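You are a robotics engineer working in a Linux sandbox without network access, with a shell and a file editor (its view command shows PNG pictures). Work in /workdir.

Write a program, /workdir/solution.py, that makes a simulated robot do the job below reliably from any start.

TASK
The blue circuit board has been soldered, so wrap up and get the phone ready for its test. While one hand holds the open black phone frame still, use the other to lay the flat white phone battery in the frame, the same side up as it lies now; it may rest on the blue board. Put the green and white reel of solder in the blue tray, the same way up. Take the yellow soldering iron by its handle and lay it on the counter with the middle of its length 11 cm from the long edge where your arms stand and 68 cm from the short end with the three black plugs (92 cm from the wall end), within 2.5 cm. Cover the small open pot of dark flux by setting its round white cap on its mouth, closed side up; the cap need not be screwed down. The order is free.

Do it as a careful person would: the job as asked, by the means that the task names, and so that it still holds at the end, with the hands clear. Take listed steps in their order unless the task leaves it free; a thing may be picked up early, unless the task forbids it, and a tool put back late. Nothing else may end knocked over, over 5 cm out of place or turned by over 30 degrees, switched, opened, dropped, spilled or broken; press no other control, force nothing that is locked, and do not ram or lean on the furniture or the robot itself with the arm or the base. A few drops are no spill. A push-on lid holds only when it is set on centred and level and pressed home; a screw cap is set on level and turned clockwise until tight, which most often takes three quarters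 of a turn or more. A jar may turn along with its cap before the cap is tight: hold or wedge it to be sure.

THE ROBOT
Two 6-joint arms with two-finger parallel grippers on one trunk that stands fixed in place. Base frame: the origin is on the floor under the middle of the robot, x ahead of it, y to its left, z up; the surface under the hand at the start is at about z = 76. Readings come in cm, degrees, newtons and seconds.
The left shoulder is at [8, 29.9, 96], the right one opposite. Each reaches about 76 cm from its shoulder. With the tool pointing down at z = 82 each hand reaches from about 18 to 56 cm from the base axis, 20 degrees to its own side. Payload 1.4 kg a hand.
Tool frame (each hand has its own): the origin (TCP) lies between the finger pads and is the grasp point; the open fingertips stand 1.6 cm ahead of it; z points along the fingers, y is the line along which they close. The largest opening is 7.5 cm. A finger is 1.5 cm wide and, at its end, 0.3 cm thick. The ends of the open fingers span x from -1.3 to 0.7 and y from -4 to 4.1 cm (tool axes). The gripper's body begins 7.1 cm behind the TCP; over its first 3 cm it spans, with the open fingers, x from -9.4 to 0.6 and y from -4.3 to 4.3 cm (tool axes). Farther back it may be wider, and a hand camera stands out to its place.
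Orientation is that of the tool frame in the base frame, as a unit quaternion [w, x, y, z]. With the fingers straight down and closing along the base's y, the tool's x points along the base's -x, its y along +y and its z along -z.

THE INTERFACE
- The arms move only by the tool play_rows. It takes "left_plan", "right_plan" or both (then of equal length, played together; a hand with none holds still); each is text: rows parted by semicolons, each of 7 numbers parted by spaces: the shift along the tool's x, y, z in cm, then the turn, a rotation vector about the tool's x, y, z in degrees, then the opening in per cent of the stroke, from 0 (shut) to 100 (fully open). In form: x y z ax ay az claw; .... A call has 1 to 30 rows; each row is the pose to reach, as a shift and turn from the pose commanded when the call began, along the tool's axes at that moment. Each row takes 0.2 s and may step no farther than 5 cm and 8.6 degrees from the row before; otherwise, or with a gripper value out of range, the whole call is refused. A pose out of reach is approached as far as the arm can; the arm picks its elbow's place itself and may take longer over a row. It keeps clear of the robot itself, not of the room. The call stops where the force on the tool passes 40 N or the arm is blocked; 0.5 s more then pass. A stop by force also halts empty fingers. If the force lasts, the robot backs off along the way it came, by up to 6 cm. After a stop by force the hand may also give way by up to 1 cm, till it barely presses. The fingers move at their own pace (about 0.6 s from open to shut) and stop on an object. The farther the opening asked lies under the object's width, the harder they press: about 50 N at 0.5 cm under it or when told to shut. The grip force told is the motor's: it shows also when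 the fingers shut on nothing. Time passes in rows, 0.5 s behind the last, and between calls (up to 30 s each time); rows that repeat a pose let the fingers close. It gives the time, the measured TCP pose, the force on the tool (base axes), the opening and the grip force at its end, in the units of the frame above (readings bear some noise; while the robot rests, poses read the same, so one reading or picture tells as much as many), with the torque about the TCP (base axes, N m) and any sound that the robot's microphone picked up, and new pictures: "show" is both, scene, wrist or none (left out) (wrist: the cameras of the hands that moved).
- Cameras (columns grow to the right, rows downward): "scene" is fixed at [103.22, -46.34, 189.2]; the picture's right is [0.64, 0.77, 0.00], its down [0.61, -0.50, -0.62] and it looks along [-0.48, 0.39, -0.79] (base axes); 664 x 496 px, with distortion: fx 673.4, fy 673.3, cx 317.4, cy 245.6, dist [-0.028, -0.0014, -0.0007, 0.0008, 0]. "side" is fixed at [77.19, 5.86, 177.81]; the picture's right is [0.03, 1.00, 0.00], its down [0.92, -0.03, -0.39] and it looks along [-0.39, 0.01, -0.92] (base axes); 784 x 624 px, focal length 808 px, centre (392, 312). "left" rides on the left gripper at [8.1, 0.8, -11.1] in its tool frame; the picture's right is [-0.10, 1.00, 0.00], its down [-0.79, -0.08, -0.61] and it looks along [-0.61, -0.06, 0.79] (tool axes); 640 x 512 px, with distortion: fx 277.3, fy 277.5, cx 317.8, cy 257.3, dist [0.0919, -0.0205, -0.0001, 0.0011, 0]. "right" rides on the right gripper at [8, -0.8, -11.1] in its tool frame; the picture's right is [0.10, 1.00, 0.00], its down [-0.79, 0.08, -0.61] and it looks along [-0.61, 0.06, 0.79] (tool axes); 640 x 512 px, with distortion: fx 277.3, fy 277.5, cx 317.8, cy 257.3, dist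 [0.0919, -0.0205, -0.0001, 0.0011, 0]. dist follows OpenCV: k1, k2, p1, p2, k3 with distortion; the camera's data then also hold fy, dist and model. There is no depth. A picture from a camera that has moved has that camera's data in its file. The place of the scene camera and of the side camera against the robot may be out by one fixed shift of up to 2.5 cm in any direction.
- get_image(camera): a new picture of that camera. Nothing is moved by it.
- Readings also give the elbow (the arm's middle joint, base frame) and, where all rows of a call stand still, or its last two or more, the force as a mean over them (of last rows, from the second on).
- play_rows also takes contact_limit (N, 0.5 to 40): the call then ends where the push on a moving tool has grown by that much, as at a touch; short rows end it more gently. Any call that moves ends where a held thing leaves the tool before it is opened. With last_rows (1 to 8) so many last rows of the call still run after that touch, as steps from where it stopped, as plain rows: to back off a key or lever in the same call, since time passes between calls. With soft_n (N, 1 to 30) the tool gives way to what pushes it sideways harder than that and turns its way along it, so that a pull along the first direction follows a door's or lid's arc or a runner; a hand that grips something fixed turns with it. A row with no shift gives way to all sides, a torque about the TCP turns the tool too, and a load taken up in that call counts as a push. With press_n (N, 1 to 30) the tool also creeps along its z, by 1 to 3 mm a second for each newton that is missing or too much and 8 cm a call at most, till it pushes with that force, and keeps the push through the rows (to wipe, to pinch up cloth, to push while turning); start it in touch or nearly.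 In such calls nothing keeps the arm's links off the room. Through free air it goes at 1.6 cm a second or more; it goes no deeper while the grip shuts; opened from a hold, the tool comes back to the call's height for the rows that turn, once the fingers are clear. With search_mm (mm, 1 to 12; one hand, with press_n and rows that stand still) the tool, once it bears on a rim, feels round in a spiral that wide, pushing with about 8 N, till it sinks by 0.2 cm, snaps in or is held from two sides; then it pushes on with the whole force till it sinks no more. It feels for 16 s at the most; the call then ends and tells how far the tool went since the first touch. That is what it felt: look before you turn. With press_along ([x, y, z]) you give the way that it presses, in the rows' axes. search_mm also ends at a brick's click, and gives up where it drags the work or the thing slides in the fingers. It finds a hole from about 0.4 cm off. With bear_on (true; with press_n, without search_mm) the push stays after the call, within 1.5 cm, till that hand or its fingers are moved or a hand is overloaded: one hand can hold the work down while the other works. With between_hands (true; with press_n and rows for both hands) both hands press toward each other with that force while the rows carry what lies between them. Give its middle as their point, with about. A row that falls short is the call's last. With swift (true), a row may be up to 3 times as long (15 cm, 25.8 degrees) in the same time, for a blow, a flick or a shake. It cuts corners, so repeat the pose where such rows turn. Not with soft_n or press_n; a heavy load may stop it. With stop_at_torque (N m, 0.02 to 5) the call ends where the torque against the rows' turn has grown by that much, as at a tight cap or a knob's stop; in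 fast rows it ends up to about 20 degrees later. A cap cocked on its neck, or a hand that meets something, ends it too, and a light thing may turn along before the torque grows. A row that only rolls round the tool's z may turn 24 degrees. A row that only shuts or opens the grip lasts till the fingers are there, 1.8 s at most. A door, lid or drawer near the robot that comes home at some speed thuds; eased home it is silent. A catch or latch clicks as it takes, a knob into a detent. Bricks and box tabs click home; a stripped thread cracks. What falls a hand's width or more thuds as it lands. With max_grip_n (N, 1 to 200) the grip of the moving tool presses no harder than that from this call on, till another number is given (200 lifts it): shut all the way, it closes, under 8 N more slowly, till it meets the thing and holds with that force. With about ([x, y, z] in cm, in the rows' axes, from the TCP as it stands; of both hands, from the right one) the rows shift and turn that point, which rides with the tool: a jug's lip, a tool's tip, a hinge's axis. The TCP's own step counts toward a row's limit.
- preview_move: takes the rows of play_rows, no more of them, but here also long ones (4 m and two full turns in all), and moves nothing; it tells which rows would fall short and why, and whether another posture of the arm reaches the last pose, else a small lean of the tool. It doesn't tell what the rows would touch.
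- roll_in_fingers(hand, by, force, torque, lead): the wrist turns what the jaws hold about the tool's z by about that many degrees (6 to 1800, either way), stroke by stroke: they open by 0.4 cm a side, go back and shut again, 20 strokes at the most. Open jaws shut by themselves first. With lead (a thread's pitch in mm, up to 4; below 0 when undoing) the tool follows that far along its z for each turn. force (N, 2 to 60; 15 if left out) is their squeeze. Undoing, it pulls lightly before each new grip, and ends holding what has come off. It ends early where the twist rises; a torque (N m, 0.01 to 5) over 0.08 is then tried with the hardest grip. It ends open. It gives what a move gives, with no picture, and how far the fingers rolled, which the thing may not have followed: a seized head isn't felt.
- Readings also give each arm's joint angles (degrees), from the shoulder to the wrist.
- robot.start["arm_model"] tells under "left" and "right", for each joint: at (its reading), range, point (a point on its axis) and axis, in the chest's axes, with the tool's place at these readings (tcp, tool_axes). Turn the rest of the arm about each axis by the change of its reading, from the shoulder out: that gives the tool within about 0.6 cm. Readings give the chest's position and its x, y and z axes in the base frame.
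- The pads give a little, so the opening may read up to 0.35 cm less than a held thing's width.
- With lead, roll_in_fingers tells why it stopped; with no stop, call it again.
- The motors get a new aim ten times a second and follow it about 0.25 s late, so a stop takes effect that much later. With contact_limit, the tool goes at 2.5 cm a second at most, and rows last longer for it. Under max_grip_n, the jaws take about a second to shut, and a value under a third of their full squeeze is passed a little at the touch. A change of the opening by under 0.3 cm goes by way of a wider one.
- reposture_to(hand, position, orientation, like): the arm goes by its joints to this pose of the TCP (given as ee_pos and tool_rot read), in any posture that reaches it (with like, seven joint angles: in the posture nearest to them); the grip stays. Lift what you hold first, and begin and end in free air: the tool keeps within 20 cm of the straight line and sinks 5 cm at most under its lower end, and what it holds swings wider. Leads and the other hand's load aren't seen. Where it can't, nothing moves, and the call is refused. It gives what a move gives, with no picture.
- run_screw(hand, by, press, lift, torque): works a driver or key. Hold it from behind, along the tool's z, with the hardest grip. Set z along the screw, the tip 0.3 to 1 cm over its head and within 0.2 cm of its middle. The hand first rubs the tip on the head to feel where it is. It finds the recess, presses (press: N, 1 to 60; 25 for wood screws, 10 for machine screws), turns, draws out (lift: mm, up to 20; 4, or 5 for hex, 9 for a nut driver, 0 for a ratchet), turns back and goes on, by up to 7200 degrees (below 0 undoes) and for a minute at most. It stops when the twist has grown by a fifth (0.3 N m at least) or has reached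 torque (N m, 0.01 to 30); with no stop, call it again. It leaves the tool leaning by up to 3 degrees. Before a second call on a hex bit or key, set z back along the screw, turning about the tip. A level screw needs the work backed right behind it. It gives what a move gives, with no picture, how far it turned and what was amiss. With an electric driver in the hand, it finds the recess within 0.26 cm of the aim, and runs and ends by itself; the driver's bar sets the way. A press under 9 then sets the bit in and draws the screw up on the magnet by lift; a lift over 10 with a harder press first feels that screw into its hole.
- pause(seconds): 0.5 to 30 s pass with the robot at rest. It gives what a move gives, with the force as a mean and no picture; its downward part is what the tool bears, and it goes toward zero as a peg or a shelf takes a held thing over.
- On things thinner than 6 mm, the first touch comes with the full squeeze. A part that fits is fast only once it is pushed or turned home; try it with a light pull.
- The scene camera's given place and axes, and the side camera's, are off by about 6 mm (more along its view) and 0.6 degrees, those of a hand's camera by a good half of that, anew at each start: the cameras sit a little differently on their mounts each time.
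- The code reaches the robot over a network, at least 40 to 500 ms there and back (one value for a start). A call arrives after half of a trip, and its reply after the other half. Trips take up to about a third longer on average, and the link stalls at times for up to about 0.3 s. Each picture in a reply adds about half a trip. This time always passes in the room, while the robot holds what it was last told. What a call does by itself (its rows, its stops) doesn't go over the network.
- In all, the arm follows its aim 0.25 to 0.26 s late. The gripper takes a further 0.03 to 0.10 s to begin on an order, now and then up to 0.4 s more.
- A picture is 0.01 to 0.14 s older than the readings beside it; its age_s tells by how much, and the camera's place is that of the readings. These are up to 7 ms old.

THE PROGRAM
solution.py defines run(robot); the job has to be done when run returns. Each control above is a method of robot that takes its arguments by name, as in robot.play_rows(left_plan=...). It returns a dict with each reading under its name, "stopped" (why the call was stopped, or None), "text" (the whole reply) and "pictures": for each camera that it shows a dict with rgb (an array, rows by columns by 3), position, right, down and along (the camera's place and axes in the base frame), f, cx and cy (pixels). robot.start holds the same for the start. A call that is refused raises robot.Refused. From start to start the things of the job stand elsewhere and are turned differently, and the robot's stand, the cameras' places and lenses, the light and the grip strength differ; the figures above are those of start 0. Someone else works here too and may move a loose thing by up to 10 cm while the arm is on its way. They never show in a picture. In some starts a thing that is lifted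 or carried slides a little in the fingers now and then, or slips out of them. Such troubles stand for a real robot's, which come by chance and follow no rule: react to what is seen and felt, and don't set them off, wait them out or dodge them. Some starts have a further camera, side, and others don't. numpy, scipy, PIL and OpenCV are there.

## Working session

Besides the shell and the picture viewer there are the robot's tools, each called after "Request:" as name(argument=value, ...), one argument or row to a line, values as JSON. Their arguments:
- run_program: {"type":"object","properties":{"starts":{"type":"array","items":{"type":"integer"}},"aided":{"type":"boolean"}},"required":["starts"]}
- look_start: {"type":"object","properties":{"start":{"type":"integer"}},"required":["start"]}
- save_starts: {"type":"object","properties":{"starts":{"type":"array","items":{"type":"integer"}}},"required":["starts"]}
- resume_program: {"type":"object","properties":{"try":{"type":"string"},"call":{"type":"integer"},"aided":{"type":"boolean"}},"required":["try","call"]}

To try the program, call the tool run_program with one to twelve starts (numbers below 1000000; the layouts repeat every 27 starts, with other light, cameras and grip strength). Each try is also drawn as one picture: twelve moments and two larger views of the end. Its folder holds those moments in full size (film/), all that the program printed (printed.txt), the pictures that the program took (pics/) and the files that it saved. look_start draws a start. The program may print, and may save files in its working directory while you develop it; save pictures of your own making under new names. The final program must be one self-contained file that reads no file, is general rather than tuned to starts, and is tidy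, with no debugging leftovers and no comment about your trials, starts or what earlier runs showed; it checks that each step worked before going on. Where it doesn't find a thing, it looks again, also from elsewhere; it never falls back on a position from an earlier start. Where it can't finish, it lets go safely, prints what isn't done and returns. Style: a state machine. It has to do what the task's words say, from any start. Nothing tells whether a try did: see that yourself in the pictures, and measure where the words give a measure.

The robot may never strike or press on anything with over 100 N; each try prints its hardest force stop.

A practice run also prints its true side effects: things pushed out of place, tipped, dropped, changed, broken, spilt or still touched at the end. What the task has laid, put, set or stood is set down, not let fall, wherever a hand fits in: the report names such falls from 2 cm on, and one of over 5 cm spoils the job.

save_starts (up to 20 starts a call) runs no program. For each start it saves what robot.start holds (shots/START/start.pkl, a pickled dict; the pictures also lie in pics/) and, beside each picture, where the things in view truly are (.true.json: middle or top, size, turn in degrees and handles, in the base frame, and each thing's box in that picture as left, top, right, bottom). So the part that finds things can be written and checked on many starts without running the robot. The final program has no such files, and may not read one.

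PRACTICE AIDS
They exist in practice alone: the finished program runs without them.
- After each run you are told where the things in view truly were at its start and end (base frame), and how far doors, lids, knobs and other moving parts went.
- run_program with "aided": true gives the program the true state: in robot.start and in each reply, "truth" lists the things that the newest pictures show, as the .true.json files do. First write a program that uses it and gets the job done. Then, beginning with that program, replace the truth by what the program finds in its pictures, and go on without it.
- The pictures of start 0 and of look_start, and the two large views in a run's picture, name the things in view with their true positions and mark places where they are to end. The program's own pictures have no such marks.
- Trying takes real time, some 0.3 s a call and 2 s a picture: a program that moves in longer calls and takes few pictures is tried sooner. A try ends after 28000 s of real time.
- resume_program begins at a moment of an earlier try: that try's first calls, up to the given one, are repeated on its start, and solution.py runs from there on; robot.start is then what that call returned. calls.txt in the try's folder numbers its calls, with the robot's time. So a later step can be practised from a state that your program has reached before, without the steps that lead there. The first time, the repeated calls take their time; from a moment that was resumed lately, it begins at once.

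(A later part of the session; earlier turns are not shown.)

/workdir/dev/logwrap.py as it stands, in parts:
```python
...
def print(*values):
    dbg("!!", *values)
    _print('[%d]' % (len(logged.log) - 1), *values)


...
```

Request:
run_program(
  starts=[1000,1001,1002,1003,1004,1005,1006,1007,1008,1009,1010,1011],
  aided=false,
)

```text
start 1000: the program ran to its end; ended at 469 s after 244 calls; force stops 0; side effects: none; picture: runs/026_start1000/film.png
truly, at the start (base frame, cm): phone frame middle [44.5, 13.5, 76.3], turned -92.0 degrees; white phone battery middle [41.9, 27.9, 76.3], turned -134.0 degrees; solder reel middle [44.5, -34.3, 77.5], turned -101.0 degrees; blue parts tray top [40.5, -17.0, 76.3], turned -90.0 degrees; yellow soldering iron middle [53.3, 5.1, 77.1], turned 121.0 degrees; repair counter top [49.0, 18.0, 76.0], turned -90.0 degrees; white flux pot cap middle [39.8, 39.0, 76.5], turned -90.0 degrees; small flux pot middle [53.7, 31.0, 78.3], turned -82.0 degrees; yellow cord middle [41.9, 34.0, 76.7]; blue parts tray middle [40.5, -17.0, 76.8], turned -90.0 degrees; blue circuit board middle [45.1, 14.9, 76.4], turned -94.0 degrees; tiny port board middle [49.3, 16.3, 76.1], turned -90.0 degrees; green precision screwdriver middle [48.0, 38.2, 76.6], turned -25.0 degrees; black speaker module middle [53.5, 21.8, 76.2], turned -77.0 degrees; metal shield plate middle [50.2, -12.5, 76.5], turned -128.0 degrees; green charging board middle [55.2, 23.7, 76.1], turned -58.0 degrees
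truly, at the end (base frame, cm): phone frame middle [44.7, 13.8, 76.3], turned -91.0 degrees; white phone battery middle [44.6, 15.1, 76.7], turned 89.0 degrees; solder reel middle [39.5, -16.1, 77.9], turned -121.0 degrees; blue parts tray top [40.5, -17.0, 76.3], turned -90.0 degrees; yellow soldering iron middle [46.4, -4.4, 77.1], turned -171.0 degrees; repair counter top [49.0, 18.0, 76.0], turned -90.0 degrees; white flux pot cap middle [53.7, 31.3, 80.7], turned -86.0 degrees; small flux pot middle [53.7, 31.3, 78.3], turned -80.0 degrees; yellow cord middle [42.6, 34.7, 76.7]; green precision screwdriver middle [48.0, 38.2, 76.6], turned -25.0 degrees; burnt flux crumb middle [48.2, 28.2, 76.1], turned -90.0 degrees; cream cord middle [46.6, 47.5, 77.4]; long black lead middle [50.5, 42.5, 76.8]; grey adapter middle [51.8, 46.6, 78.8], turned -106.0 degrees; thin black wire middle [52.8, 38.2, 76.2]; blue parts tray middle [40.5, -17.0, 76.8], turned -90.0 degrees
truly, parts that move: warmer key slides from 0 (shut) to 2 (open) mm: -0 at the start, -0 to -0 on the way, -0 at the end

start 1001: the program ran to its end; ended at 362 s after 244 calls; force stops 0; side effects: none; picture: runs/026_start1001/film.png
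truly, at the start (base frame, cm): phone frame middle [49.5, 13.5, 76.3], turned -92.0 degrees; white phone battery middle [47.5, 26.1, 76.3], turned 16.0 degrees; solder reel middle [46.7, -42.7, 77.5], turned -72.0 degrees; blue parts tray top [45.5, -17.0, 76.3], turned -90.0 degrees; yellow soldering iron middle [58.3, 5.1, 77.1], turned 121.0 degrees; repair counter top [54.0, 18.0, 76.0], turned -90.0 degrees; white flux pot cap middle [44.8, 39.0, 76.5], turned -90.0 degrees; small flux pot middle [57.2, 28.1, 78.3], turned 16.0 degrees; blue parts tray middle [45.5, -17.0, 76.8], turned -90.0 degrees; black usb plug middle [45.9, 54.2, 76.3], turned 116.0 degrees; cream cord middle [51.6, 47.5, 77.4]; yellow cord middle [46.9, 34.0, 76.7]; cream cord plug middle [51.8, 56.9, 76.3], turned 62.0 degrees; metal shield plate middle [55.2, -12.5, 76.5], turned -128.0 degrees; green precision screwdriver middle [53.0, 38.2, 76.6], turned -25.0 degrees; grey adapter middle [56.8, 46.6, 78.8], turned -106.0 degrees
truly, at the end (base frame, cm): phone frame middle [49.7, 13.8, 76.3], turned -91.0 degrees; white phone battery middle [49.6, 14.9, 76.7], turned -91.0 degrees; solder reel middle [44.5, -17.3, 77.9], turned -68.0 degrees; blue parts tray top [45.5, -17.0, 76.3], turned -90.0 degrees; yellow soldering iron middle [51.3, -3.5, 77.1], turned -172.0 degrees; repair counter top [54.0, 18.0, 76.0], turned -90.0 degrees; white flux pot cap middle [57.3, 27.9, 80.7], turned -94.0 degrees; small flux pot middle [57.3, 27.9, 78.3], turned 15.0 degrees; yellow cord middle [47.6, 34.8, 76.7]; green precision screwdriver middle [53.0, 38.2, 76.6], turned -25.0 degrees; burnt flux crumb middle [53.2, 28.2, 76.1], turned -90.0 degrees; cream cord middle [51.6, 47.5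, 77.4]; blue parts tray middle [45.5, -17.0, 76.8], turned -90.0 degrees; long black lead middle [55.5, 42.5, 76.8]; grey adapter middle [56.8, 46.6, 78.8], turned -106.0 degrees; thin black wire middle [57.8, 38.2, 76.2]
truly, parts that move: warmer key slides from 0 (shut) to 2 (open) mm: -0 at the start, -0 to -0 on the way, -0 at the end

start 1002: the program ran to its end; ended at 479 s after 272 calls; force stops 0; side effects: none; picture: runs/026_start1002/film.png
truly, at the start (base frame, cm): phone frame middle [54.5, 13.5, 76.3], turned -92.0 degrees; white phone battery middle [52.2, 26.9, 76.3], turned -153.0 degrees; solder reel middle [50.0, -31.0, 77.5], turned -39.0 degrees; blue parts tray top [50.5, -17.0, 76.3], turned -90.0 degrees; yellow soldering iron middle [63.3, 5.1, 77.1], turned 121.0 degrees; repair counter top [59.0, 18.0, 76.0], turned -90.0 degrees; white flux pot cap middle [49.8, 39.0, 76.5], turned -90.0 degrees; small flux pot middle [61.3, 30.6, 78.3], turned -13.0 degrees; blue parts tray middle [50.5, -17.0, 76.8], turned -90.0 degrees; blue circuit board middle [55.1, 14.9, 76.4], turned -94.0 degrees; yellow cord middle [51.9, 34.0, 76.7]; tiny port board middle [59.3, 16.3, 76.1], turned -90.0 degrees; metal shield plate middle [60.2, -12.5, 76.5], turned -128.0 degrees; green precision screwdriver middle [58.0, 38.2, 76.6], turned -25.0 degrees; glass screen guard middle [61.7, -12.0, 76.1], turned -151.0 degrees; black speaker module middle [63.5, 21.8, 76.2], turned -77.0 degrees
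truly, at the end (base frame, cm): phone frame middle [54.7, 13.5, 76.3], turned -92.0 degrees; white phone battery middle [55.0, 15.0, 76.7], turned 88.0 degrees; solder reel middle [50.2, -17.8, 77.9], turned -37.0 degrees; blue parts tray top [50.5, -17.0, 76.3], turned -90.0 degrees; yellow soldering iron middle [56.1, -3.5, 77.1], turned -178.0 degrees; repair counter top [59.0, 18.0, 76.0], turned -90.0 degrees; white flux pot cap middle [61.3, 30.5, 80.7], turned -66.0 degrees; small flux pot middle [61.3, 30.5, 78.3], turned -13.0 degrees; yellow cord middle [52.5, 34.6, 76.7]; green precision screwdriver middle [58.0, 38.2, 76.6], turned -25.0 degrees; burnt flux crumb middle [58.2, 28.2, 76.1], turned -90.0 degrees; blue parts tray middle [50.5, -17.0, 76.8], turned -90.0 degrees; cream cord middle [56.6, 47.5, 77.4]; black usb plug middle [50.9, 54.2, 76.3], turned 116.0 degrees; long black lead middle [60.5, 42.5, 76.8]; blue circuit board middle [55.1, 14.9, 76.4], turned -94.0 degrees
truly, parts that move: warmer key slides from 0 (shut) to 2 (open) mm: -0 at the start, -0 to -0 on the way, -0 at the end

start 1003: the program ran to its end; ended at 413 s after 259 calls; force stops 0; side effects: none; picture: runs/026_start1003/film.png
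truly, at the start (base frame, cm): phone frame middle [54.5, 18.5, 76.3], turned -92.0 degrees; white phone battery middle [50.1, 31.8, 76.3], turned -9.0 degrees; solder reel middle [52.3, -34.1, 77.5], turned -119.0 degrees; blue parts tray top [50.5, -12.0, 76.3], turned -90.0 degrees; yellow soldering iron middle [63.3, 10.1, 77.1], turned 121.0 degrees; repair counter top [59.0, 23.0, 76.0], turned -90.0 degrees; white flux pot cap middle [49.8, 44.0, 76.5], turned -90.0 degrees; small flux pot middle [60.5, 33.5, 78.3], turned -1.0 degrees; blue circuit board middle [55.1, 19.9, 76.4], turned -94.0 degrees; blue parts tray middle [50.5, -12.0, 76.8], turned -90.0 degrees; yellow cord middle [51.8, 39.0, 76.7]; tiny port board middle [59.3, 21.3, 76.1], turned -90.0 degrees; black speaker module middle [63.5, 26.8, 76.2], turned -77.0 degrees; green precision screwdriver middle [58.0, 43.2, 76.6], turned -25.0 degrees; metal shield plate middle [60.2, -7.5, 76.5], turned -128.0 degrees; green charging board middle [65.2, 28.7, 76.1], turned -58.0 degrees
truly, at the end (base frame, cm): phone frame middle [54.9, 18.8, 76.3], turned -90.0 degrees; white phone battery middle [54.6, 19.9, 76.7], turned -90.0 degrees; solder reel middle [49.7, -11.1, 77.9], turned -118.0 degrees; blue parts tray top [50.5, -12.0, 76.3], turned -90.0 degrees; yellow soldering iron middle [55.9, 1.0, 77.1], turned -169.0 degrees; repair counter top [59.0, 23.0, 76.0], turned -90.0 degrees; white flux pot cap middle [60.6, 33.1, 80.7], turned -70.0 degrees; small flux pot middle [60.6, 33.1, 78.3], turned -2.0 degrees; yellow cord middle [52.5, 39.8, 76.7]; burnt flux crumb middle [58.2, 33.2, 76.1], turned -90.0 degrees; green precision screwdriver middle [58.0, 43.2, 76.6], turned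 -25.0 degrees; blue circuit board middle [55.4, 20.3, 76.4], turned -93.0 degrees; tiny port board middle [59.5, 21.4, 76.1], turned -90.0 degrees; cream cord middle [56.6, 52.5, 77.4]; blue parts tray middle [50.5, -12.0, 76.8], turned -90.0 degrees; long black lead middle [60.5, 47.5, 76.8]
truly, parts that move: warmer key slides from 0 (shut) to 2 (open) mm: -0 at the start, -0 to -0 on the way, -0 at the end; top steel drawer slides from 0 (shut) to 465 (open) mm: 0 at the start, 0 to 0 on the way, 0 at the end

start 1004: the program ran to its end; ended at 404 s after 268 calls; force stops 0; side effects: none; picture: runs/026_start1004/film.png
truly, at the start (base frame, cm): phone frame middle [49.5, 18.5, 76.3], turned -92.0 degrees; white phone battery middle [45.3, 33.1, 76.3], turned 168.0 degrees; solder reel middle [51.7, -26.3, 77.5], turned -91.0 degrees; blue parts tray top [45.5, -12.0, 76.3], turned -90.0 degrees; yellow soldering iron middle [58.3, 10.1, 77.1], turned 121.0 degrees; repair counter top [54.0, 23.0, 76.0], turned -90.0 degrees; white flux pot cap middle [44.8, 44.0, 76.5], turned -90.0 degrees; small flux pot middle [50.6, 35.4, 78.3], turned -8.0 degrees; blue parts tray middle [45.5, -12.0, 76.8], turned -90.0 degrees; warmer key middle [63.7, -30.2, 81.6], slid to -0.0 (shut 0.0, open 0.2); steel pry rod middle [60.8, -20.5, 76.3], turned -108.0 degrees; metal shield plate middle [55.2, -7.5, 76.5], turned -128.0 degrees; screen warmer middle [66.2, -39.5, 79.3], turned -90.0 degrees; white wall charger middle [62.0, -12.7, 77.1], turned -105.0 degrees; glass screen guard middle [56.7, -7.0, 76.1], turned -151.0 degrees; blue bench cloth middle [50.8, -56.2, 76.1], its own corners [[42.4, -48.4, 76.1], [43.1, -64.1, 76.2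], [58.8, -63.8, 76.1], [58.1, -48.1, 76.2]], 100% lying open
truly, at the end (base frame, cm): phone frame middle [49.7, 18.7, 76.3], turned -91.0 degrees; white phone battery middle [49.5, 19.7, 76.7], turned 88.0 degrees; solder reel middle [44.8, -11.9, 77.9], turned -81.0 degrees; blue parts tray top [45.5, -12.0, 76.3], turned -90.0 degrees; yellow soldering iron middle [51.5, 1.2, 77.1], turned -170.0 degrees; repair counter top [54.0, 23.0, 76.0], turned -90.0 degrees; white flux pot cap middle [50.7, 35.2, 80.7], turned -98.0 degrees; small flux pot middle [50.7, 35.2, 78.3], turned -8.0 degrees; yellow cord middle [47.5, 39.8, 76.7]; burnt flux crumb middle [53.2, 33.2, 76.1], turned -90.0 degrees; green precision screwdriver middle [53.0, 43.2, 76.6], turned -25.0 degrees; blue circuit board middle [50.3, 20.2, 76.4], turned -94.0 degrees; tiny port board middle [54.4, 21.4, 76.1], turned -90.0 degrees; black speaker module middle [58.5, 26.8, 76.2], turned -77.0 degrees; long black lead middle [55.5, 47.5, 76.8]; thin black wire middle [57.8, 43.2, 76.2]
truly, parts that move: warmer key slides from 0 (shut) to 2 (open) mm: -0 at the start, -0 to -0 on the way, -0 at the end
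approach: the reel is no longer where it was

start 1005: the program ran to its end; ended at 373 s after 247 calls; force stops 0; side effects: none; picture: runs/026_start1005/film.png
truly, at the start (base frame, cm): phone frame middle [44.5, 13.5, 76.3], turned -92.0 degrees; white phone battery middle [43.4, 27.0, 76.3], turned -10.0 degrees; solder reel middle [46.2, -42.9, 77.5], turned 107.0 degrees; blue parts tray top [40.5, -17.0, 76.3], turned -90.0 degrees; yellow soldering iron middle [53.3, 5.1, 77.1], turned 121.0 degrees; repair counter top [49.0, 18.0, 76.0], turned -90.0 degrees; white flux pot cap middle [39.8, 39.0, 76.5], turned -90.0 degrees; small flux pot middle [54.3, 30.8, 78.3], turned -11.0 degrees; blue parts tray middle [40.5, -17.0, 76.8], turned -90.0 degrees; blue circuit board middle [45.1, 14.9, 76.4], turned -94.0 degrees; yellow cord middle [41.9, 34.0, 76.7]; tiny port board middle [49.3, 16.3, 76.1], turned -90.0 degrees; metal shield plate middle [50.2, -12.5, 76.5], turned -128.0 degrees; glass screen guard middle [51.7, -12.0, 76.1], turned -151.0 degrees; black speaker module middle [53.5, 21.8, 76.2], turned -77.0 degrees; black back cover middle [52.4, -12.1, 76.3], turned -128.0 degrees
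truly, at the end (base frame, cm): phone frame middle [44.9, 13.9, 76.3], turned -91.0 degrees; white phone battery middle [44.4, 14.8, 76.7], turned -91.0 degrees; solder reel middle [42.3, -16.6, 77.9], turned 87.0 degrees; blue parts tray top [40.5, -17.0, 76.3], turned -90.0 degrees; yellow soldering iron middle [45.9, -3.5, 77.1], turned -171.0 degrees; repair counter top [49.0, 18.0, 76.0], turned -90.0 degrees; white flux pot cap middle [54.2, 30.8, 80.7], turned -111.0 degrees; small flux pot middle [54.2, 30.8, 78.3], turned -11.0 degrees; yellow cord middle [42.5, 34.8, 76.7]; green precision screwdriver middle [48.0, 38.2, 76.6], turned -25.0 degrees; burnt flux crumb middle [48.2, 28.2, 76.1], turned -90.0 degrees; cream cord middle [46.6, 47.5, 77.4]; long black lead middle [50.5, 42.5, 76.8]; grey adapter middle [51.8, 46.6, 78.8], turned -106.0 degrees; thin black wire middle [52.8, 38.2, 76.2]; blue parts tray middle [40.5, -17.0, 76.8], turned -90.0 degrees
truly, parts that move: warmer key slides from 0 (shut) to 2 (open) mm: -0 at the start, -0 to -0 on the way, -0 at the end; top steel drawer slides from 0 (shut) to 465 (open) mm: 0 at the start, 0 to 0 on the way, 0 at the end

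start 1006: the program ran to its end; ended at 467 s after 290 calls; force stops 0; side effects: none; picture: runs/026_start1006/film.png
truly, at the start (base frame, cm): phone frame middle [49.5, 18.5, 76.3], turned -92.0 degrees; white phone battery middle [47.4, 27.9, 76.6], turned 169.0 degrees; solder reel middle [49.1, -25.1, 77.5], turned 83.0 degrees; blue parts tray top [45.5, -12.0, 76.3], turned -90.0 degrees; yellow soldering iron middle [58.3, 10.1, 77.1], turned 121.0 degrees; repair counter top [54.0, 23.0, 76.0], turned -90.0 degrees; white flux pot cap middle [44.8, 44.0, 76.5], turned -90.0 degrees; small flux pot middle [55.1, 37.0, 78.3], turned 73.0 degrees; blue parts tray middle [45.5, -12.0, 76.8], turned -90.0 degrees; warmer key middle [63.7, -30.2, 81.6], slid to -0.0 (shut 0.0, open 0.2); steel pry rod middle [60.8, -20.5, 76.3], turned -108.0 degrees; screen warmer middle [66.2, -39.5, 79.3], turned -90.0 degrees; metal shield plate middle [55.2, -7.5, 76.5], turned -128.0 degrees; blue bench cloth middle [50.8, -56.2, 76.1], its own corners [[42.4, -48.4, 76.1], [43.1, -64.1, 76.2], [58.8, -63.8, 76.1], [58.1, -48.1, 76.2]], 100% lying open; white wall charger middle [62.0, -12.7, 77.1], turned -105.0 degrees; glass screen guard middle [56.7, -7.0, 76.1], turned -151.0 degrees
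truly, at the end (base frame, cm): phone frame middle [50.4, 20.0, 76.3], turned -94.0 degrees; white phone battery middle [49.7, 20.7, 76.8], turned 88.0 degrees; solder reel middle [47.3, -11.8, 77.9], turned 83.0 degrees; blue parts tray top [45.5, -12.0, 76.3], turned -90.0 degrees; yellow soldering iron middle [51.4, 1.3, 77.1], turned -172.0 degrees; repair counter top [54.0, 23.0, 76.0], turned -90.0 degrees; white flux pot cap middle [55.2, 36.9, 80.7], turned -105.0 degrees; small flux pot middle [55.2, 36.9, 78.3], turned 73.0 degrees; yellow cord middle [47.5, 39.8, 76.7]; burnt flux crumb middle [53.2, 33.2, 76.1], turned -90.0 degrees; green precision screwdriver middle [53.0, 43.2, 76.6], turned -25.0 degrees; blue circuit board middle [50.9, 21.0, 76.4], turned -96.0 degrees; tiny port board middle [55.2, 21.4, 76.1], turned -94.0 degrees; black speaker module middle [58.5, 26.8, 76.2], turned -77.0 degrees; long black lead middle [55.5, 47.5, 76.8]; cream cord middle [51.6, 52.5, 77.4]
truly, parts that move: warmer key slides from 0 (shut) to 2 (open) mm: -0 at the start, -0 to -0 on the way, -0 at the end
hold: a move was stopped: stopped in row 14 (left hand): the held thing left the tool; the commanded pose is now the measured one

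start 1007: the program ran to its end; ended at 435 s after 262 calls; force stops 0; side effects: none; picture: runs/026_start1007/film.png
truly, at the start (base frame, cm): phone frame middle [54.5, 18.5, 76.3], turned -92.0 degrees; white phone battery middle [49.9, 31.1, 76.5], turned 7.0 degrees; solder reel middle [56.8, -39.0, 77.5], turned 167.0 degrees; blue parts tray top [50.5, -12.0, 76.3], turned -90.0 degrees; yellow soldering iron middle [63.3, 10.1, 77.1], turned 121.0 degrees; repair counter top [59.0, 23.0, 76.0], turned -90.0 degrees; white flux pot cap middle [49.8, 44.0, 76.5], turned -90.0 degrees; small flux pot middle [61.0, 35.2, 78.3], turned 84.0 degrees; blue parts tray middle [50.5, -12.0, 76.8], turned -90.0 degrees; black usb plug middle [50.9, 59.2, 76.3], turned 116.0 degrees; yellow cord middle [51.9, 39.0, 76.7]; cream cord middle [56.6, 52.5, 77.4]; metal shield plate middle [60.2, -7.5, 76.5], turned -128.0 degrees; green precision screwdriver middle [58.0, 43.2, 76.6], turned -25.0 degrees; glass screen guard middle [61.7, -7.0, 76.1], turned -151.0 degrees; black back cover middle [62.4, -7.1, 76.3], turned -128.0 degrees
truly, at the end (base frame, cm): phone frame middle [54.5, 18.7, 76.3], turned -89.0 degrees; white phone battery middle [54.4, 19.9, 76.7], turned -92.0 degrees; solder reel middle [50.5, -10.3, 77.9], turned -173.0 degrees; blue parts tray top [50.5, -12.0, 76.3], turned -90.0 degrees; yellow soldering iron middle [56.2, 0.5, 77.1], turned -166.0 degrees; repair counter top [59.0, 23.0, 76.0], turned -90.0 degrees; white flux pot cap middle [61.0, 34.9, 80.7], turned -64.0 degrees; small flux pot middle [61.0, 34.9, 78.3], turned 85.0 degrees; yellow cord middle [52.5, 39.8, 76.7]; burnt flux crumb middle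 [58.2, 33.2, 76.1], turned -90.0 degrees; blue circuit board middle [55.2, 20.2, 76.4], turned -93.0 degrees; green precision screwdriver middle [58.0, 43.2, 76.6], turned -25.0 degrees; tiny port board middle [59.4, 21.3, 76.1], turned -91.0 degrees; blue parts tray middle [50.5, -12.0, 76.8], turned -90.0 degrees; cream cord middle [56.6, 52.5, 77.4]; long black lead middle [60.5, 47.5, 76.8]
truly, parts that move: warmer key slides from 0 (shut) to 2 (open) mm: -0 at the start, -0 to -0 on the way, -0 at the end; top steel drawer slides from 0 (shut) to 465 (open) mm: 0 at the start, 0 to 0 on the way, 0 at the end

start 1008: the program ran to its end; ended at 406 s after 266 calls; force stops 0; side effects: none; picture: runs/026_start1008/film.png
truly, at the start (base frame, cm): phone frame middle [49.5, 13.5, 76.3], turned -92.0 degrees; white phone battery middle [44.6, 26.5, 76.5], turned 61.0 degrees; solder reel middle [50.4, -34.0, 77.5], turned 7.0 degrees; blue parts tray top [45.5, -17.0, 76.3], turned -90.0 degrees; yellow soldering iron middle [58.3, 5.1, 77.1], turned 121.0 degrees; repair counter top [54.0, 18.0, 76.0], turned -90.0 degrees; white flux pot cap middle [44.8, 39.0, 76.5], turned -90.0 degrees; small flux pot middle [58.4, 31.6, 78.3], turned -102.0 degrees; blue parts tray middle [45.5, -17.0, 76.8], turned -90.0 degrees; blue circuit board middle [50.1, 14.9, 76.4], turned -94.0 degrees; yellow cord middle [46.9, 33.9, 76.7]; tiny port board middle [54.3, 16.3, 76.1], turned -90.0 degrees; metal shield plate middle [55.2, -12.5, 76.5], turned -128.0 degrees; glass screen guard middle [56.7, -12.0, 76.1], turned -151.0 degrees; black speaker module middle [58.5, 21.8, 76.2], turned -77.0 degrees; green precision screwdriver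 middle [53.0, 38.2, 76.6], turned -25.0 degrees
truly, at the end (base frame, cm): phone frame middle [49.8, 13.9, 76.3], turned -89.0 degrees; white phone battery middle [49.9, 15.0, 76.7], turned -92.0 degrees; solder reel middle [45.9, -18.1, 77.9], turned 9.0 degrees; blue parts tray top [45.5, -17.0, 76.3], turned -90.0 degrees; yellow soldering iron middle [51.0, -3.5, 77.1], turned -174.0 degrees; repair counter top [54.0, 18.0, 76.0], turned -90.0 degrees; white flux pot cap middle [58.6, 31.2, 80.7], turned -110.0 degrees; small flux pot middle [58.6, 31.2, 78.3], turned -101.0 degrees; yellow cord middle [47.5, 34.7, 76.7]; green precision screwdriver middle [53.0, 38.2, 76.6], turned -25.0 degrees; burnt flux crumb middle [53.2, 28.2, 76.1], turned -90.0 degrees; cream cord middle [51.6, 47.5, 77.4]; long black lead middle [55.5, 42.5, 76.8]; blue parts tray middle [45.5, -17.0, 76.8], turned -90.0 degrees; grey adapter middle [56.8, 46.6, 78.8], turned -106.0 degrees; thin black wire middle [57.8, 38.2, 76.2]
truly, parts that move: warmer key slides from 0 (shut) to 2 (open) mm: -0 at the start, -0 to -0 on the way, -0 at the end
approach: the reel is no longer where it was

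start 1009: the program ran to its end; ended at 366 s after 243 calls; force stops 0; side effects: none; picture: runs/026_start1009/film.png
truly, at the start (base frame, cm): phone frame middle [54.5, 13.5, 76.3], turned -92.0 degrees; white phone battery middle [50.2, 27.2, 76.5], turned 53.0 degrees; solder reel middle [58.3, -43.2, 77.5], turned -157.0 degrees; blue parts tray top [50.5, -17.0, 76.3], turned -90.0 degrees; yellow soldering iron middle [63.3, 5.1, 77.1], turned 121.0 degrees; repair counter top [59.0, 18.0, 76.0], turned -90.0 degrees; white flux pot cap middle [49.8, 39.0, 76.5], turned -90.0 degrees; small flux pot middle [63.6, 28.8, 78.3], turned 115.0 degrees; blue circuit board middle [55.1, 14.9, 76.4], turned -94.0 degrees; blue parts tray middle [50.5, -17.0, 76.8], turned -90.0 degrees; yellow cord middle [51.9, 34.0, 76.7]; tiny port board middle [59.3, 16.3, 76.1], turned -90.0 degrees; metal shield plate middle [60.2, -12.5, 76.5], turned -128.0 degrees; black speaker module middle [63.5, 21.8, 76.2], turned -77.0 degrees; glass screen guard middle [61.7, -12.0, 76.1], turned -151.0 degrees; black back cover middle [62.4, -12.1, 76.3], turned -128.0 degrees
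truly, at the end (base frame, cm): phone frame middle [54.9, 13.9, 76.3], turned -90.0 degrees; white phone battery middle [54.8, 14.9, 76.7], turned -91.0 degrees; solder reel middle [50.5, -15.5, 77.9], turned -156.0 degrees; blue parts tray top [50.5, -17.0, 76.3], turned -90.0 degrees; yellow soldering iron middle [55.9, -3.8, 77.1], turned -176.0 degrees; repair counter top [59.0, 18.0, 76.0], turned -90.0 degrees; white flux pot cap middle [63.6, 28.5, 80.7], turned -76.0 degrees; small flux pot middle [63.6, 28.5, 78.3], turned 115.0 degrees; yellow cord middle [52.5, 34.6, 76.7]; green precision screwdriver middle [58.0, 38.2, 76.6], turned -25.0 degrees; blue parts tray middle [50.5, -17.0, 76.8], turned -90.0 degrees; burnt flux crumb middle [58.2, 28.2, 76.1], turned -90.0 degrees; cream cord middle [56.6, 47.5, 77.4]; black usb plug middle [50.9, 54.2, 76.3], turned 116.0 degrees; long black lead middle [60.5, 42.5, 76.8]; grey adapter middle [61.8, 46.6, 78.8], turned -106.0 degrees
truly, parts that move: warmer key slides from 0 (shut) to 2 (open) mm: -0 at the start, -0 to -0 on the way, -0 at the end; top steel drawer slides from 0 (shut) to 465 (open) mm: 0 at the start, 0 to 0 on the way, 0 at the end

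start 1010: the program ran to its end; ended at 404 s after 248 calls; force stops 0; side effects: none; picture: runs/026_start1010/film.png
truly, at the start (base frame, cm): phone frame middle [54.5, 13.5, 76.3], turned -92.0 degrees; white phone battery middle [52.1, 28.0, 76.3], turned -166.0 degrees; solder reel middle [59.9, -42.1, 77.5], turned 33.0 degrees; blue parts tray top [50.5, -17.0, 76.3], turned -90.0 degrees; yellow soldering iron middle [63.3, 5.1, 77.1], turned 121.0 degrees; repair counter top [59.0, 18.0, 76.0], turned -90.0 degrees; white flux pot cap middle [49.8, 39.0, 76.5], turned -90.0 degrees; small flux pot middle [61.6, 28.2, 78.3], turned 33.0 degrees; blue parts tray middle [50.5, -17.0, 76.8], turned -90.0 degrees; blue circuit board middle [55.1, 14.9, 76.4], turned -94.0 degrees; yellow cord middle [51.9, 34.0, 76.7]; tiny port board middle [59.3, 16.3, 76.1], turned -90.0 degrees; metal shield plate middle [60.2, -12.5, 76.5], turned -128.0 degrees; glass screen guard middle [61.7, -12.0, 76.1], turned -151.0 degrees; black speaker module middle [63.5, 21.8, 76.2], turned -77.0 degrees; black back cover middle [62.4, -12.1, 76.3], turned -128.0 degrees
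truly, at the end (base frame, cm): phone frame middle [54.4, 13.6, 76.3], turned -89.0 degrees; white phone battery middle [54.5, 15.0, 76.7], turned 90.0 degrees; solder reel middle [51.7, -17.8, 77.9], turned 34.0 degrees; blue parts tray top [50.5, -17.0, 76.3], turned -90.0 degrees; yellow soldering iron middle [56.7, -3.2, 77.1], turned -173.0 degrees; repair counter top [59.0, 18.0, 76.0], turned -90.0 degrees; white flux pot cap middle [61.5, 27.7, 80.7], turned -89.0 degrees; small flux pot middle [61.5, 27.7, 78.3], turned 32.0 degrees; yellow cord middle [52.6, 34.8, 76.7]; green precision screwdriver middle [58.0, 38.2, 76.6], turned -25.0 degrees; blue parts tray middle [50.5, -17.0, 76.8], turned -90.0 degrees; burnt flux crumb middle [58.2, 28.2, 76.1], turned -90.0 degrees; cream cord middle [56.6, 47.5, 77.4]; black usb plug middle [50.9, 54.2, 76.3], turned 116.0 degrees; long black lead middle [60.5, 42.5, 76.8]; blue circuit board middle [55.0, 15.0, 76.4], turned -93.0 degrees
truly, parts that move: warmer key slides from 0 (shut) to 2 (open) mm: -0 at the start, -0 to -0 on the way, -0 at the end; top steel drawer slides from 0 (shut) to 465 (open) mm: 0 at the start, 0 to 0 on the way, 0 at the end

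start 1011: the program ran to its end; ended at 391 s after 251 calls; force stops 0; side effects: none; picture: runs/026_start1011/film.png
truly, at the start (base frame, cm): phone frame middle [54.5, 13.5, 76.3], turned -92.0 degrees; white phone battery middle [51.2, 28.0, 76.3], turned 29.0 degrees; solder reel middle [51.1, -34.5, 77.5], turned -146.0 degrees; blue parts tray top [50.5, -17.0, 76.3], turned -90.0 degrees; yellow soldering iron middle [63.3, 5.1, 77.1], turned 121.0 degrees; repair counter top [59.0, 18.0, 76.0], turned -90.0 degrees; white flux pot cap middle [49.8, 39.0, 76.5], turned -90.0 degrees; small flux pot middle [62.2, 29.6, 78.3], turned 43.0 degrees; blue circuit board middle [55.1, 14.9, 76.4], turned -94.0 degrees; blue parts tray middle [50.5, -17.0, 76.8], turned -90.0 degrees; yellow cord middle [51.9, 33.9, 76.7]; tiny port board middle [59.3, 16.3, 76.1], turned -90.0 degrees; black speaker module middle [63.5, 21.8, 76.2], turned -77.0 degrees; metal shield plate middle [60.2, -12.5, 76.5], turned -128.0 degrees; green precision screwdriver middle [58.0, 38.2, 76.6], turned -25.0 degrees; glass screen guard middle [61.7, -12.0, 76.1], turned -151.0 degrees
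truly, at the end (base frame, cm): phone frame middle [54.7, 13.8, 76.3], turned -91.0 degrees; white phone battery middle [54.8, 15.3, 76.7], turned -92.0 degrees; solder reel middle [50.4, -15.6, 77.9], turned -145.0 degrees; blue parts tray top [50.5, -17.0, 76.3], turned -90.0 degrees; yellow soldering iron middle [56.1, -3.7, 77.1], turned -172.0 degrees; repair counter top [59.0, 18.0, 76.0], turned -90.0 degrees; white flux pot cap middle [62.2, 29.5, 80.7], turned -87.0 degrees; small flux pot middle [62.2, 29.5, 78.3], turned 43.0 degrees; yellow cord middle [52.5, 34.7, 76.7]; green precision screwdriver middle [58.0, 38.2, 76.6], turned -25.0 degrees; burnt flux crumb middle [58.2, 28.2, 76.1], turned -90.0 degrees; blue parts tray middle [50.5, -17.0, 76.8], turned -90.0 degrees; cream cord middle [56.6, 47.5, 77.4]; long black lead middle [60.5, 42.5, 76.8]; black usb plug middle [50.9, 54.2, 76.3], turned 116.0 degrees; grey adapter middle [61.8, 46.6, 78.8], turned -106.0 degrees
truly, parts that move: warmer key slides from 0 (shut) to 2 (open) mm: -0 at the start, -0 to -0 on the way, -0 at the end
```

View /workdir/runs/026_start1006/film.png

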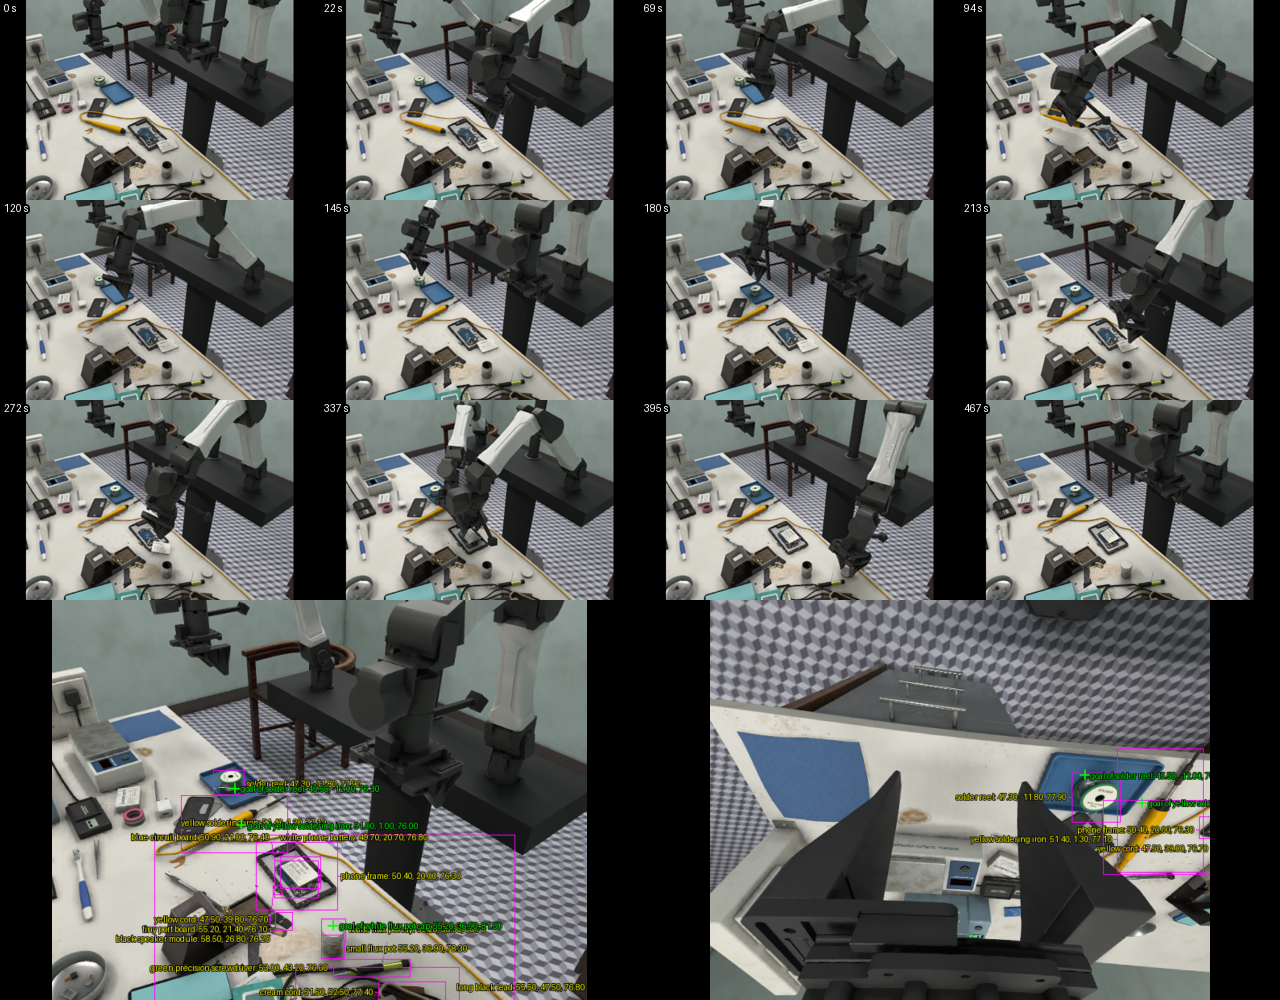

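View /workdir/runs/026_start1010/film.png

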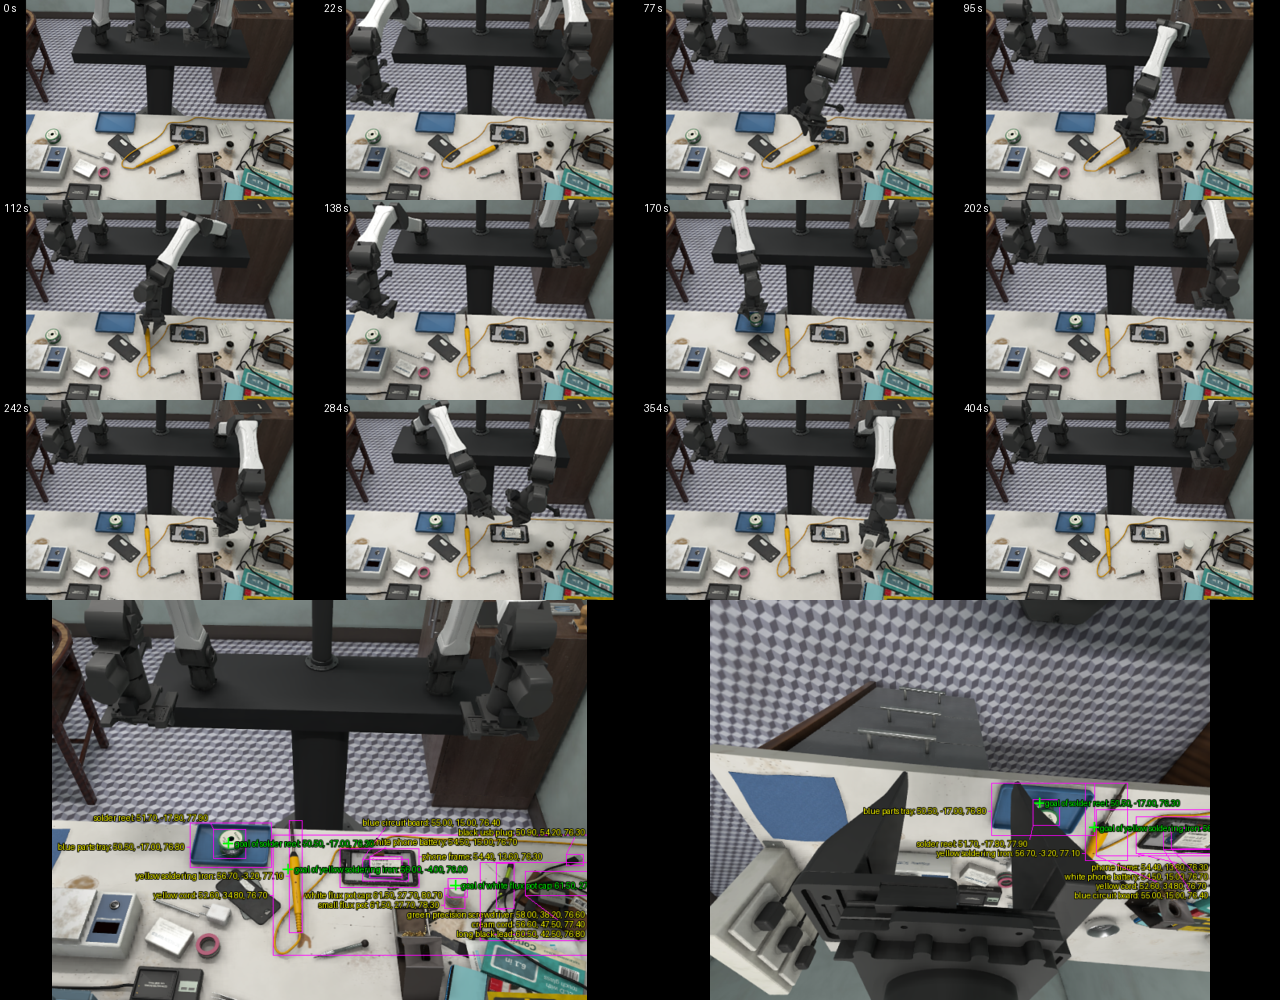

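```bash
cd /workdir; cmp solution.py dev/bak/b18/solution_final.py && echo same; for d in runs/026_*; do echo "$d: $(cat $d/printed.txt | tr '\n' '|')"; done; ls runs/026_start1006 runs/026_start1006/film; ls runs/026_start1006/pics | grep png | tr '\n' ' '; head -c 600 runs/026_start1006/calls.txt
```

```text
same
runs/026_start1000: 
runs/026_start1001: 
runs/026_start1002: 
runs/026_start1003: 
runs/026_start1004: approach: the reel is no longer where it was|
runs/026_start1005: 
runs/026_start1006: hold: a move was stopped: stopped in row 14 (left hand): the held thing left the tool; the commanded pose is now the measured one|
runs/026_start1007: 
runs/026_start1008: approach: the reel is no longer where it was|
runs/026_start1009: 
runs/026_start1010: 
runs/026_start1011: 
runs/026_start1006:
calls.txt
film
film.png
pics
printed.txt
solution.py

runs/026_start1006/film:
00_0s.png
01_22s.png
02_69s.png
03_94s.png
04_120s.png
05_145s.png
06_180s.png
07_213s.png
08_272s.png
09_337s.png
10_395s.png
11_467s.png
000_left.png 000_right.png 000_scene.png 000_side.png 004_left.png 004_right.png 007_left.png 007_right.png 010_left.png 010_right.png 012_left.png 012_right.png 015_left.png 015_right.png 018_left.png 018_right.png 021_left.png 021_right.png 023_left.png 023_right.png 027_left.png 029_left.png 034_left.png 045_left.png 053_left.png 077_left.png 079_left.png 083_right.png 085_right.png 088_right.png 090_right.png 094_right.png 105_right.png 113_right.png 131_right.png 133_right.png 137_left.png 139_left.png 142_left.png 144_left.png 148_left.png 160_left.png 179_left.png 181_left.png 183_left.png 185_left.png 189_left.png 203_left.png 213_right.png 226_left.png 250_left.png 252_left.png 256_left.png 258_left.png 260_left.png 263_left.png 266_left.png 279_left.png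 287_left.png 308_left.png 310_left.png 313_left.png 315_left.png 319_right.png 321_right.png 324_left.png 326_left.png 1 1.5 s play_rows
2 2.8 s play_rows
3 4.8 s play_rows
4 5.8 s play_rows
5 7.7 s play_rows
6 8.6 s play_rows
7 11.2 s play_rows
8 12.1 s play_rows
9 15.4 s play_rows
10 16.3 s play_rows
11 21.1 s play_rows
12 22.0 s play_rows
13 24.6 s play_rows
14 25.6 s play_rows
15 28.2 s play_rows
16 29.2 s play_rows
17 31.4 s play_rows
18 32.3 s play_rows
19 64.0 s play_rows
20 65.9 s play_rows
21 66.8 s play_rows
22 68.5 s play_rows
23 69.4 s play_rows
24 75.8 s play_rows
25 77.1 s play_rows
26 78.0 s play_rows
27 80.5 s play_rows
28 81.5 s play_rows
29 82.4 s play_rows
30 83.3 s play_rows
31 84.3 s play_
```

```bash
cd /workdir && python3 - <<'E'
import cv2,numpy as np,glob,json
d='runs/026_start1006/pics/'
names=['137_left','179_left','189_left','203_left','213_right','250_left']
ims=[]
for n in names:
    im=cv2.imread(d+n+'.png'); im=cv2.resize(im,(480,384)); cv2.putText(im,n,(5,20),0,0.7,(0,0,255),2); ims.append(im)
cv2.imwrite('dev/m1006.png',np.vstack([np.hstack(ims[:3]),np.hstack(ims[3:])]))
# end states: the last left-hand picture of each try (the review of the battery)
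rows=[]
for s in range(1000,1012):
    f=sorted(glob.glob(f'runs/026_start{s}/pics/*_left.png'))[-2]
    im=cv2.imread(f)[40:400,40:560]; im=cv2.resize(im,(400,277)); cv2.putText(im,str(s),(5,20),0,0.7,(0,0,255),2); rows.append(im)
cv2.imwrite('dev/mend.png',np.vstack([np.hstack(rows[i:i+4]) for i in (0,4,8)]))
E
python3 - <<'E'
import numpy as np
fr={1000:(44.5,13.5),1001:(49.5,13.5),1002:(54.5,13.5),1003:(54.5,18.5),1004:(49.5,18.5),1005:(44.5,13.5),1006:(49.5,18.5),1007:(54.5,18.5),1008:(49.5,13.5),1009:(54.5,13.5),1010:(54.5,13.5),1011:(54.5,13.5)}
ir={1000:(46.4,-4.4),1001:(51.3,-3.5),1002:(56.1,-3.5),1003:(55.9,1.0),1004:(51.5,1.2),1005:(45.9,-3.5),1006:(51.4,1.3),1007:(56.2,.5),1008:(51,-3.5),1009:(55.9,-3.8),1010:(56.7,-3.2),1011:(56.1,-3.7)}
print({s:round(float(np.hypot(*(np.array(ir[s])-fr[s]-(1.5,-17.5)))),2) for s in fr})
E
```

```text
{1000: 0.57, 1001: 0.58, 1002: 0.51, 1003: 0.1, 1004: 0.54, 1005: 0.51, 1006: 0.5, 1007: 0.54, 1008: 0.5, 1009: 0.22, 1010: 1.06, 1011: 0.32}
```

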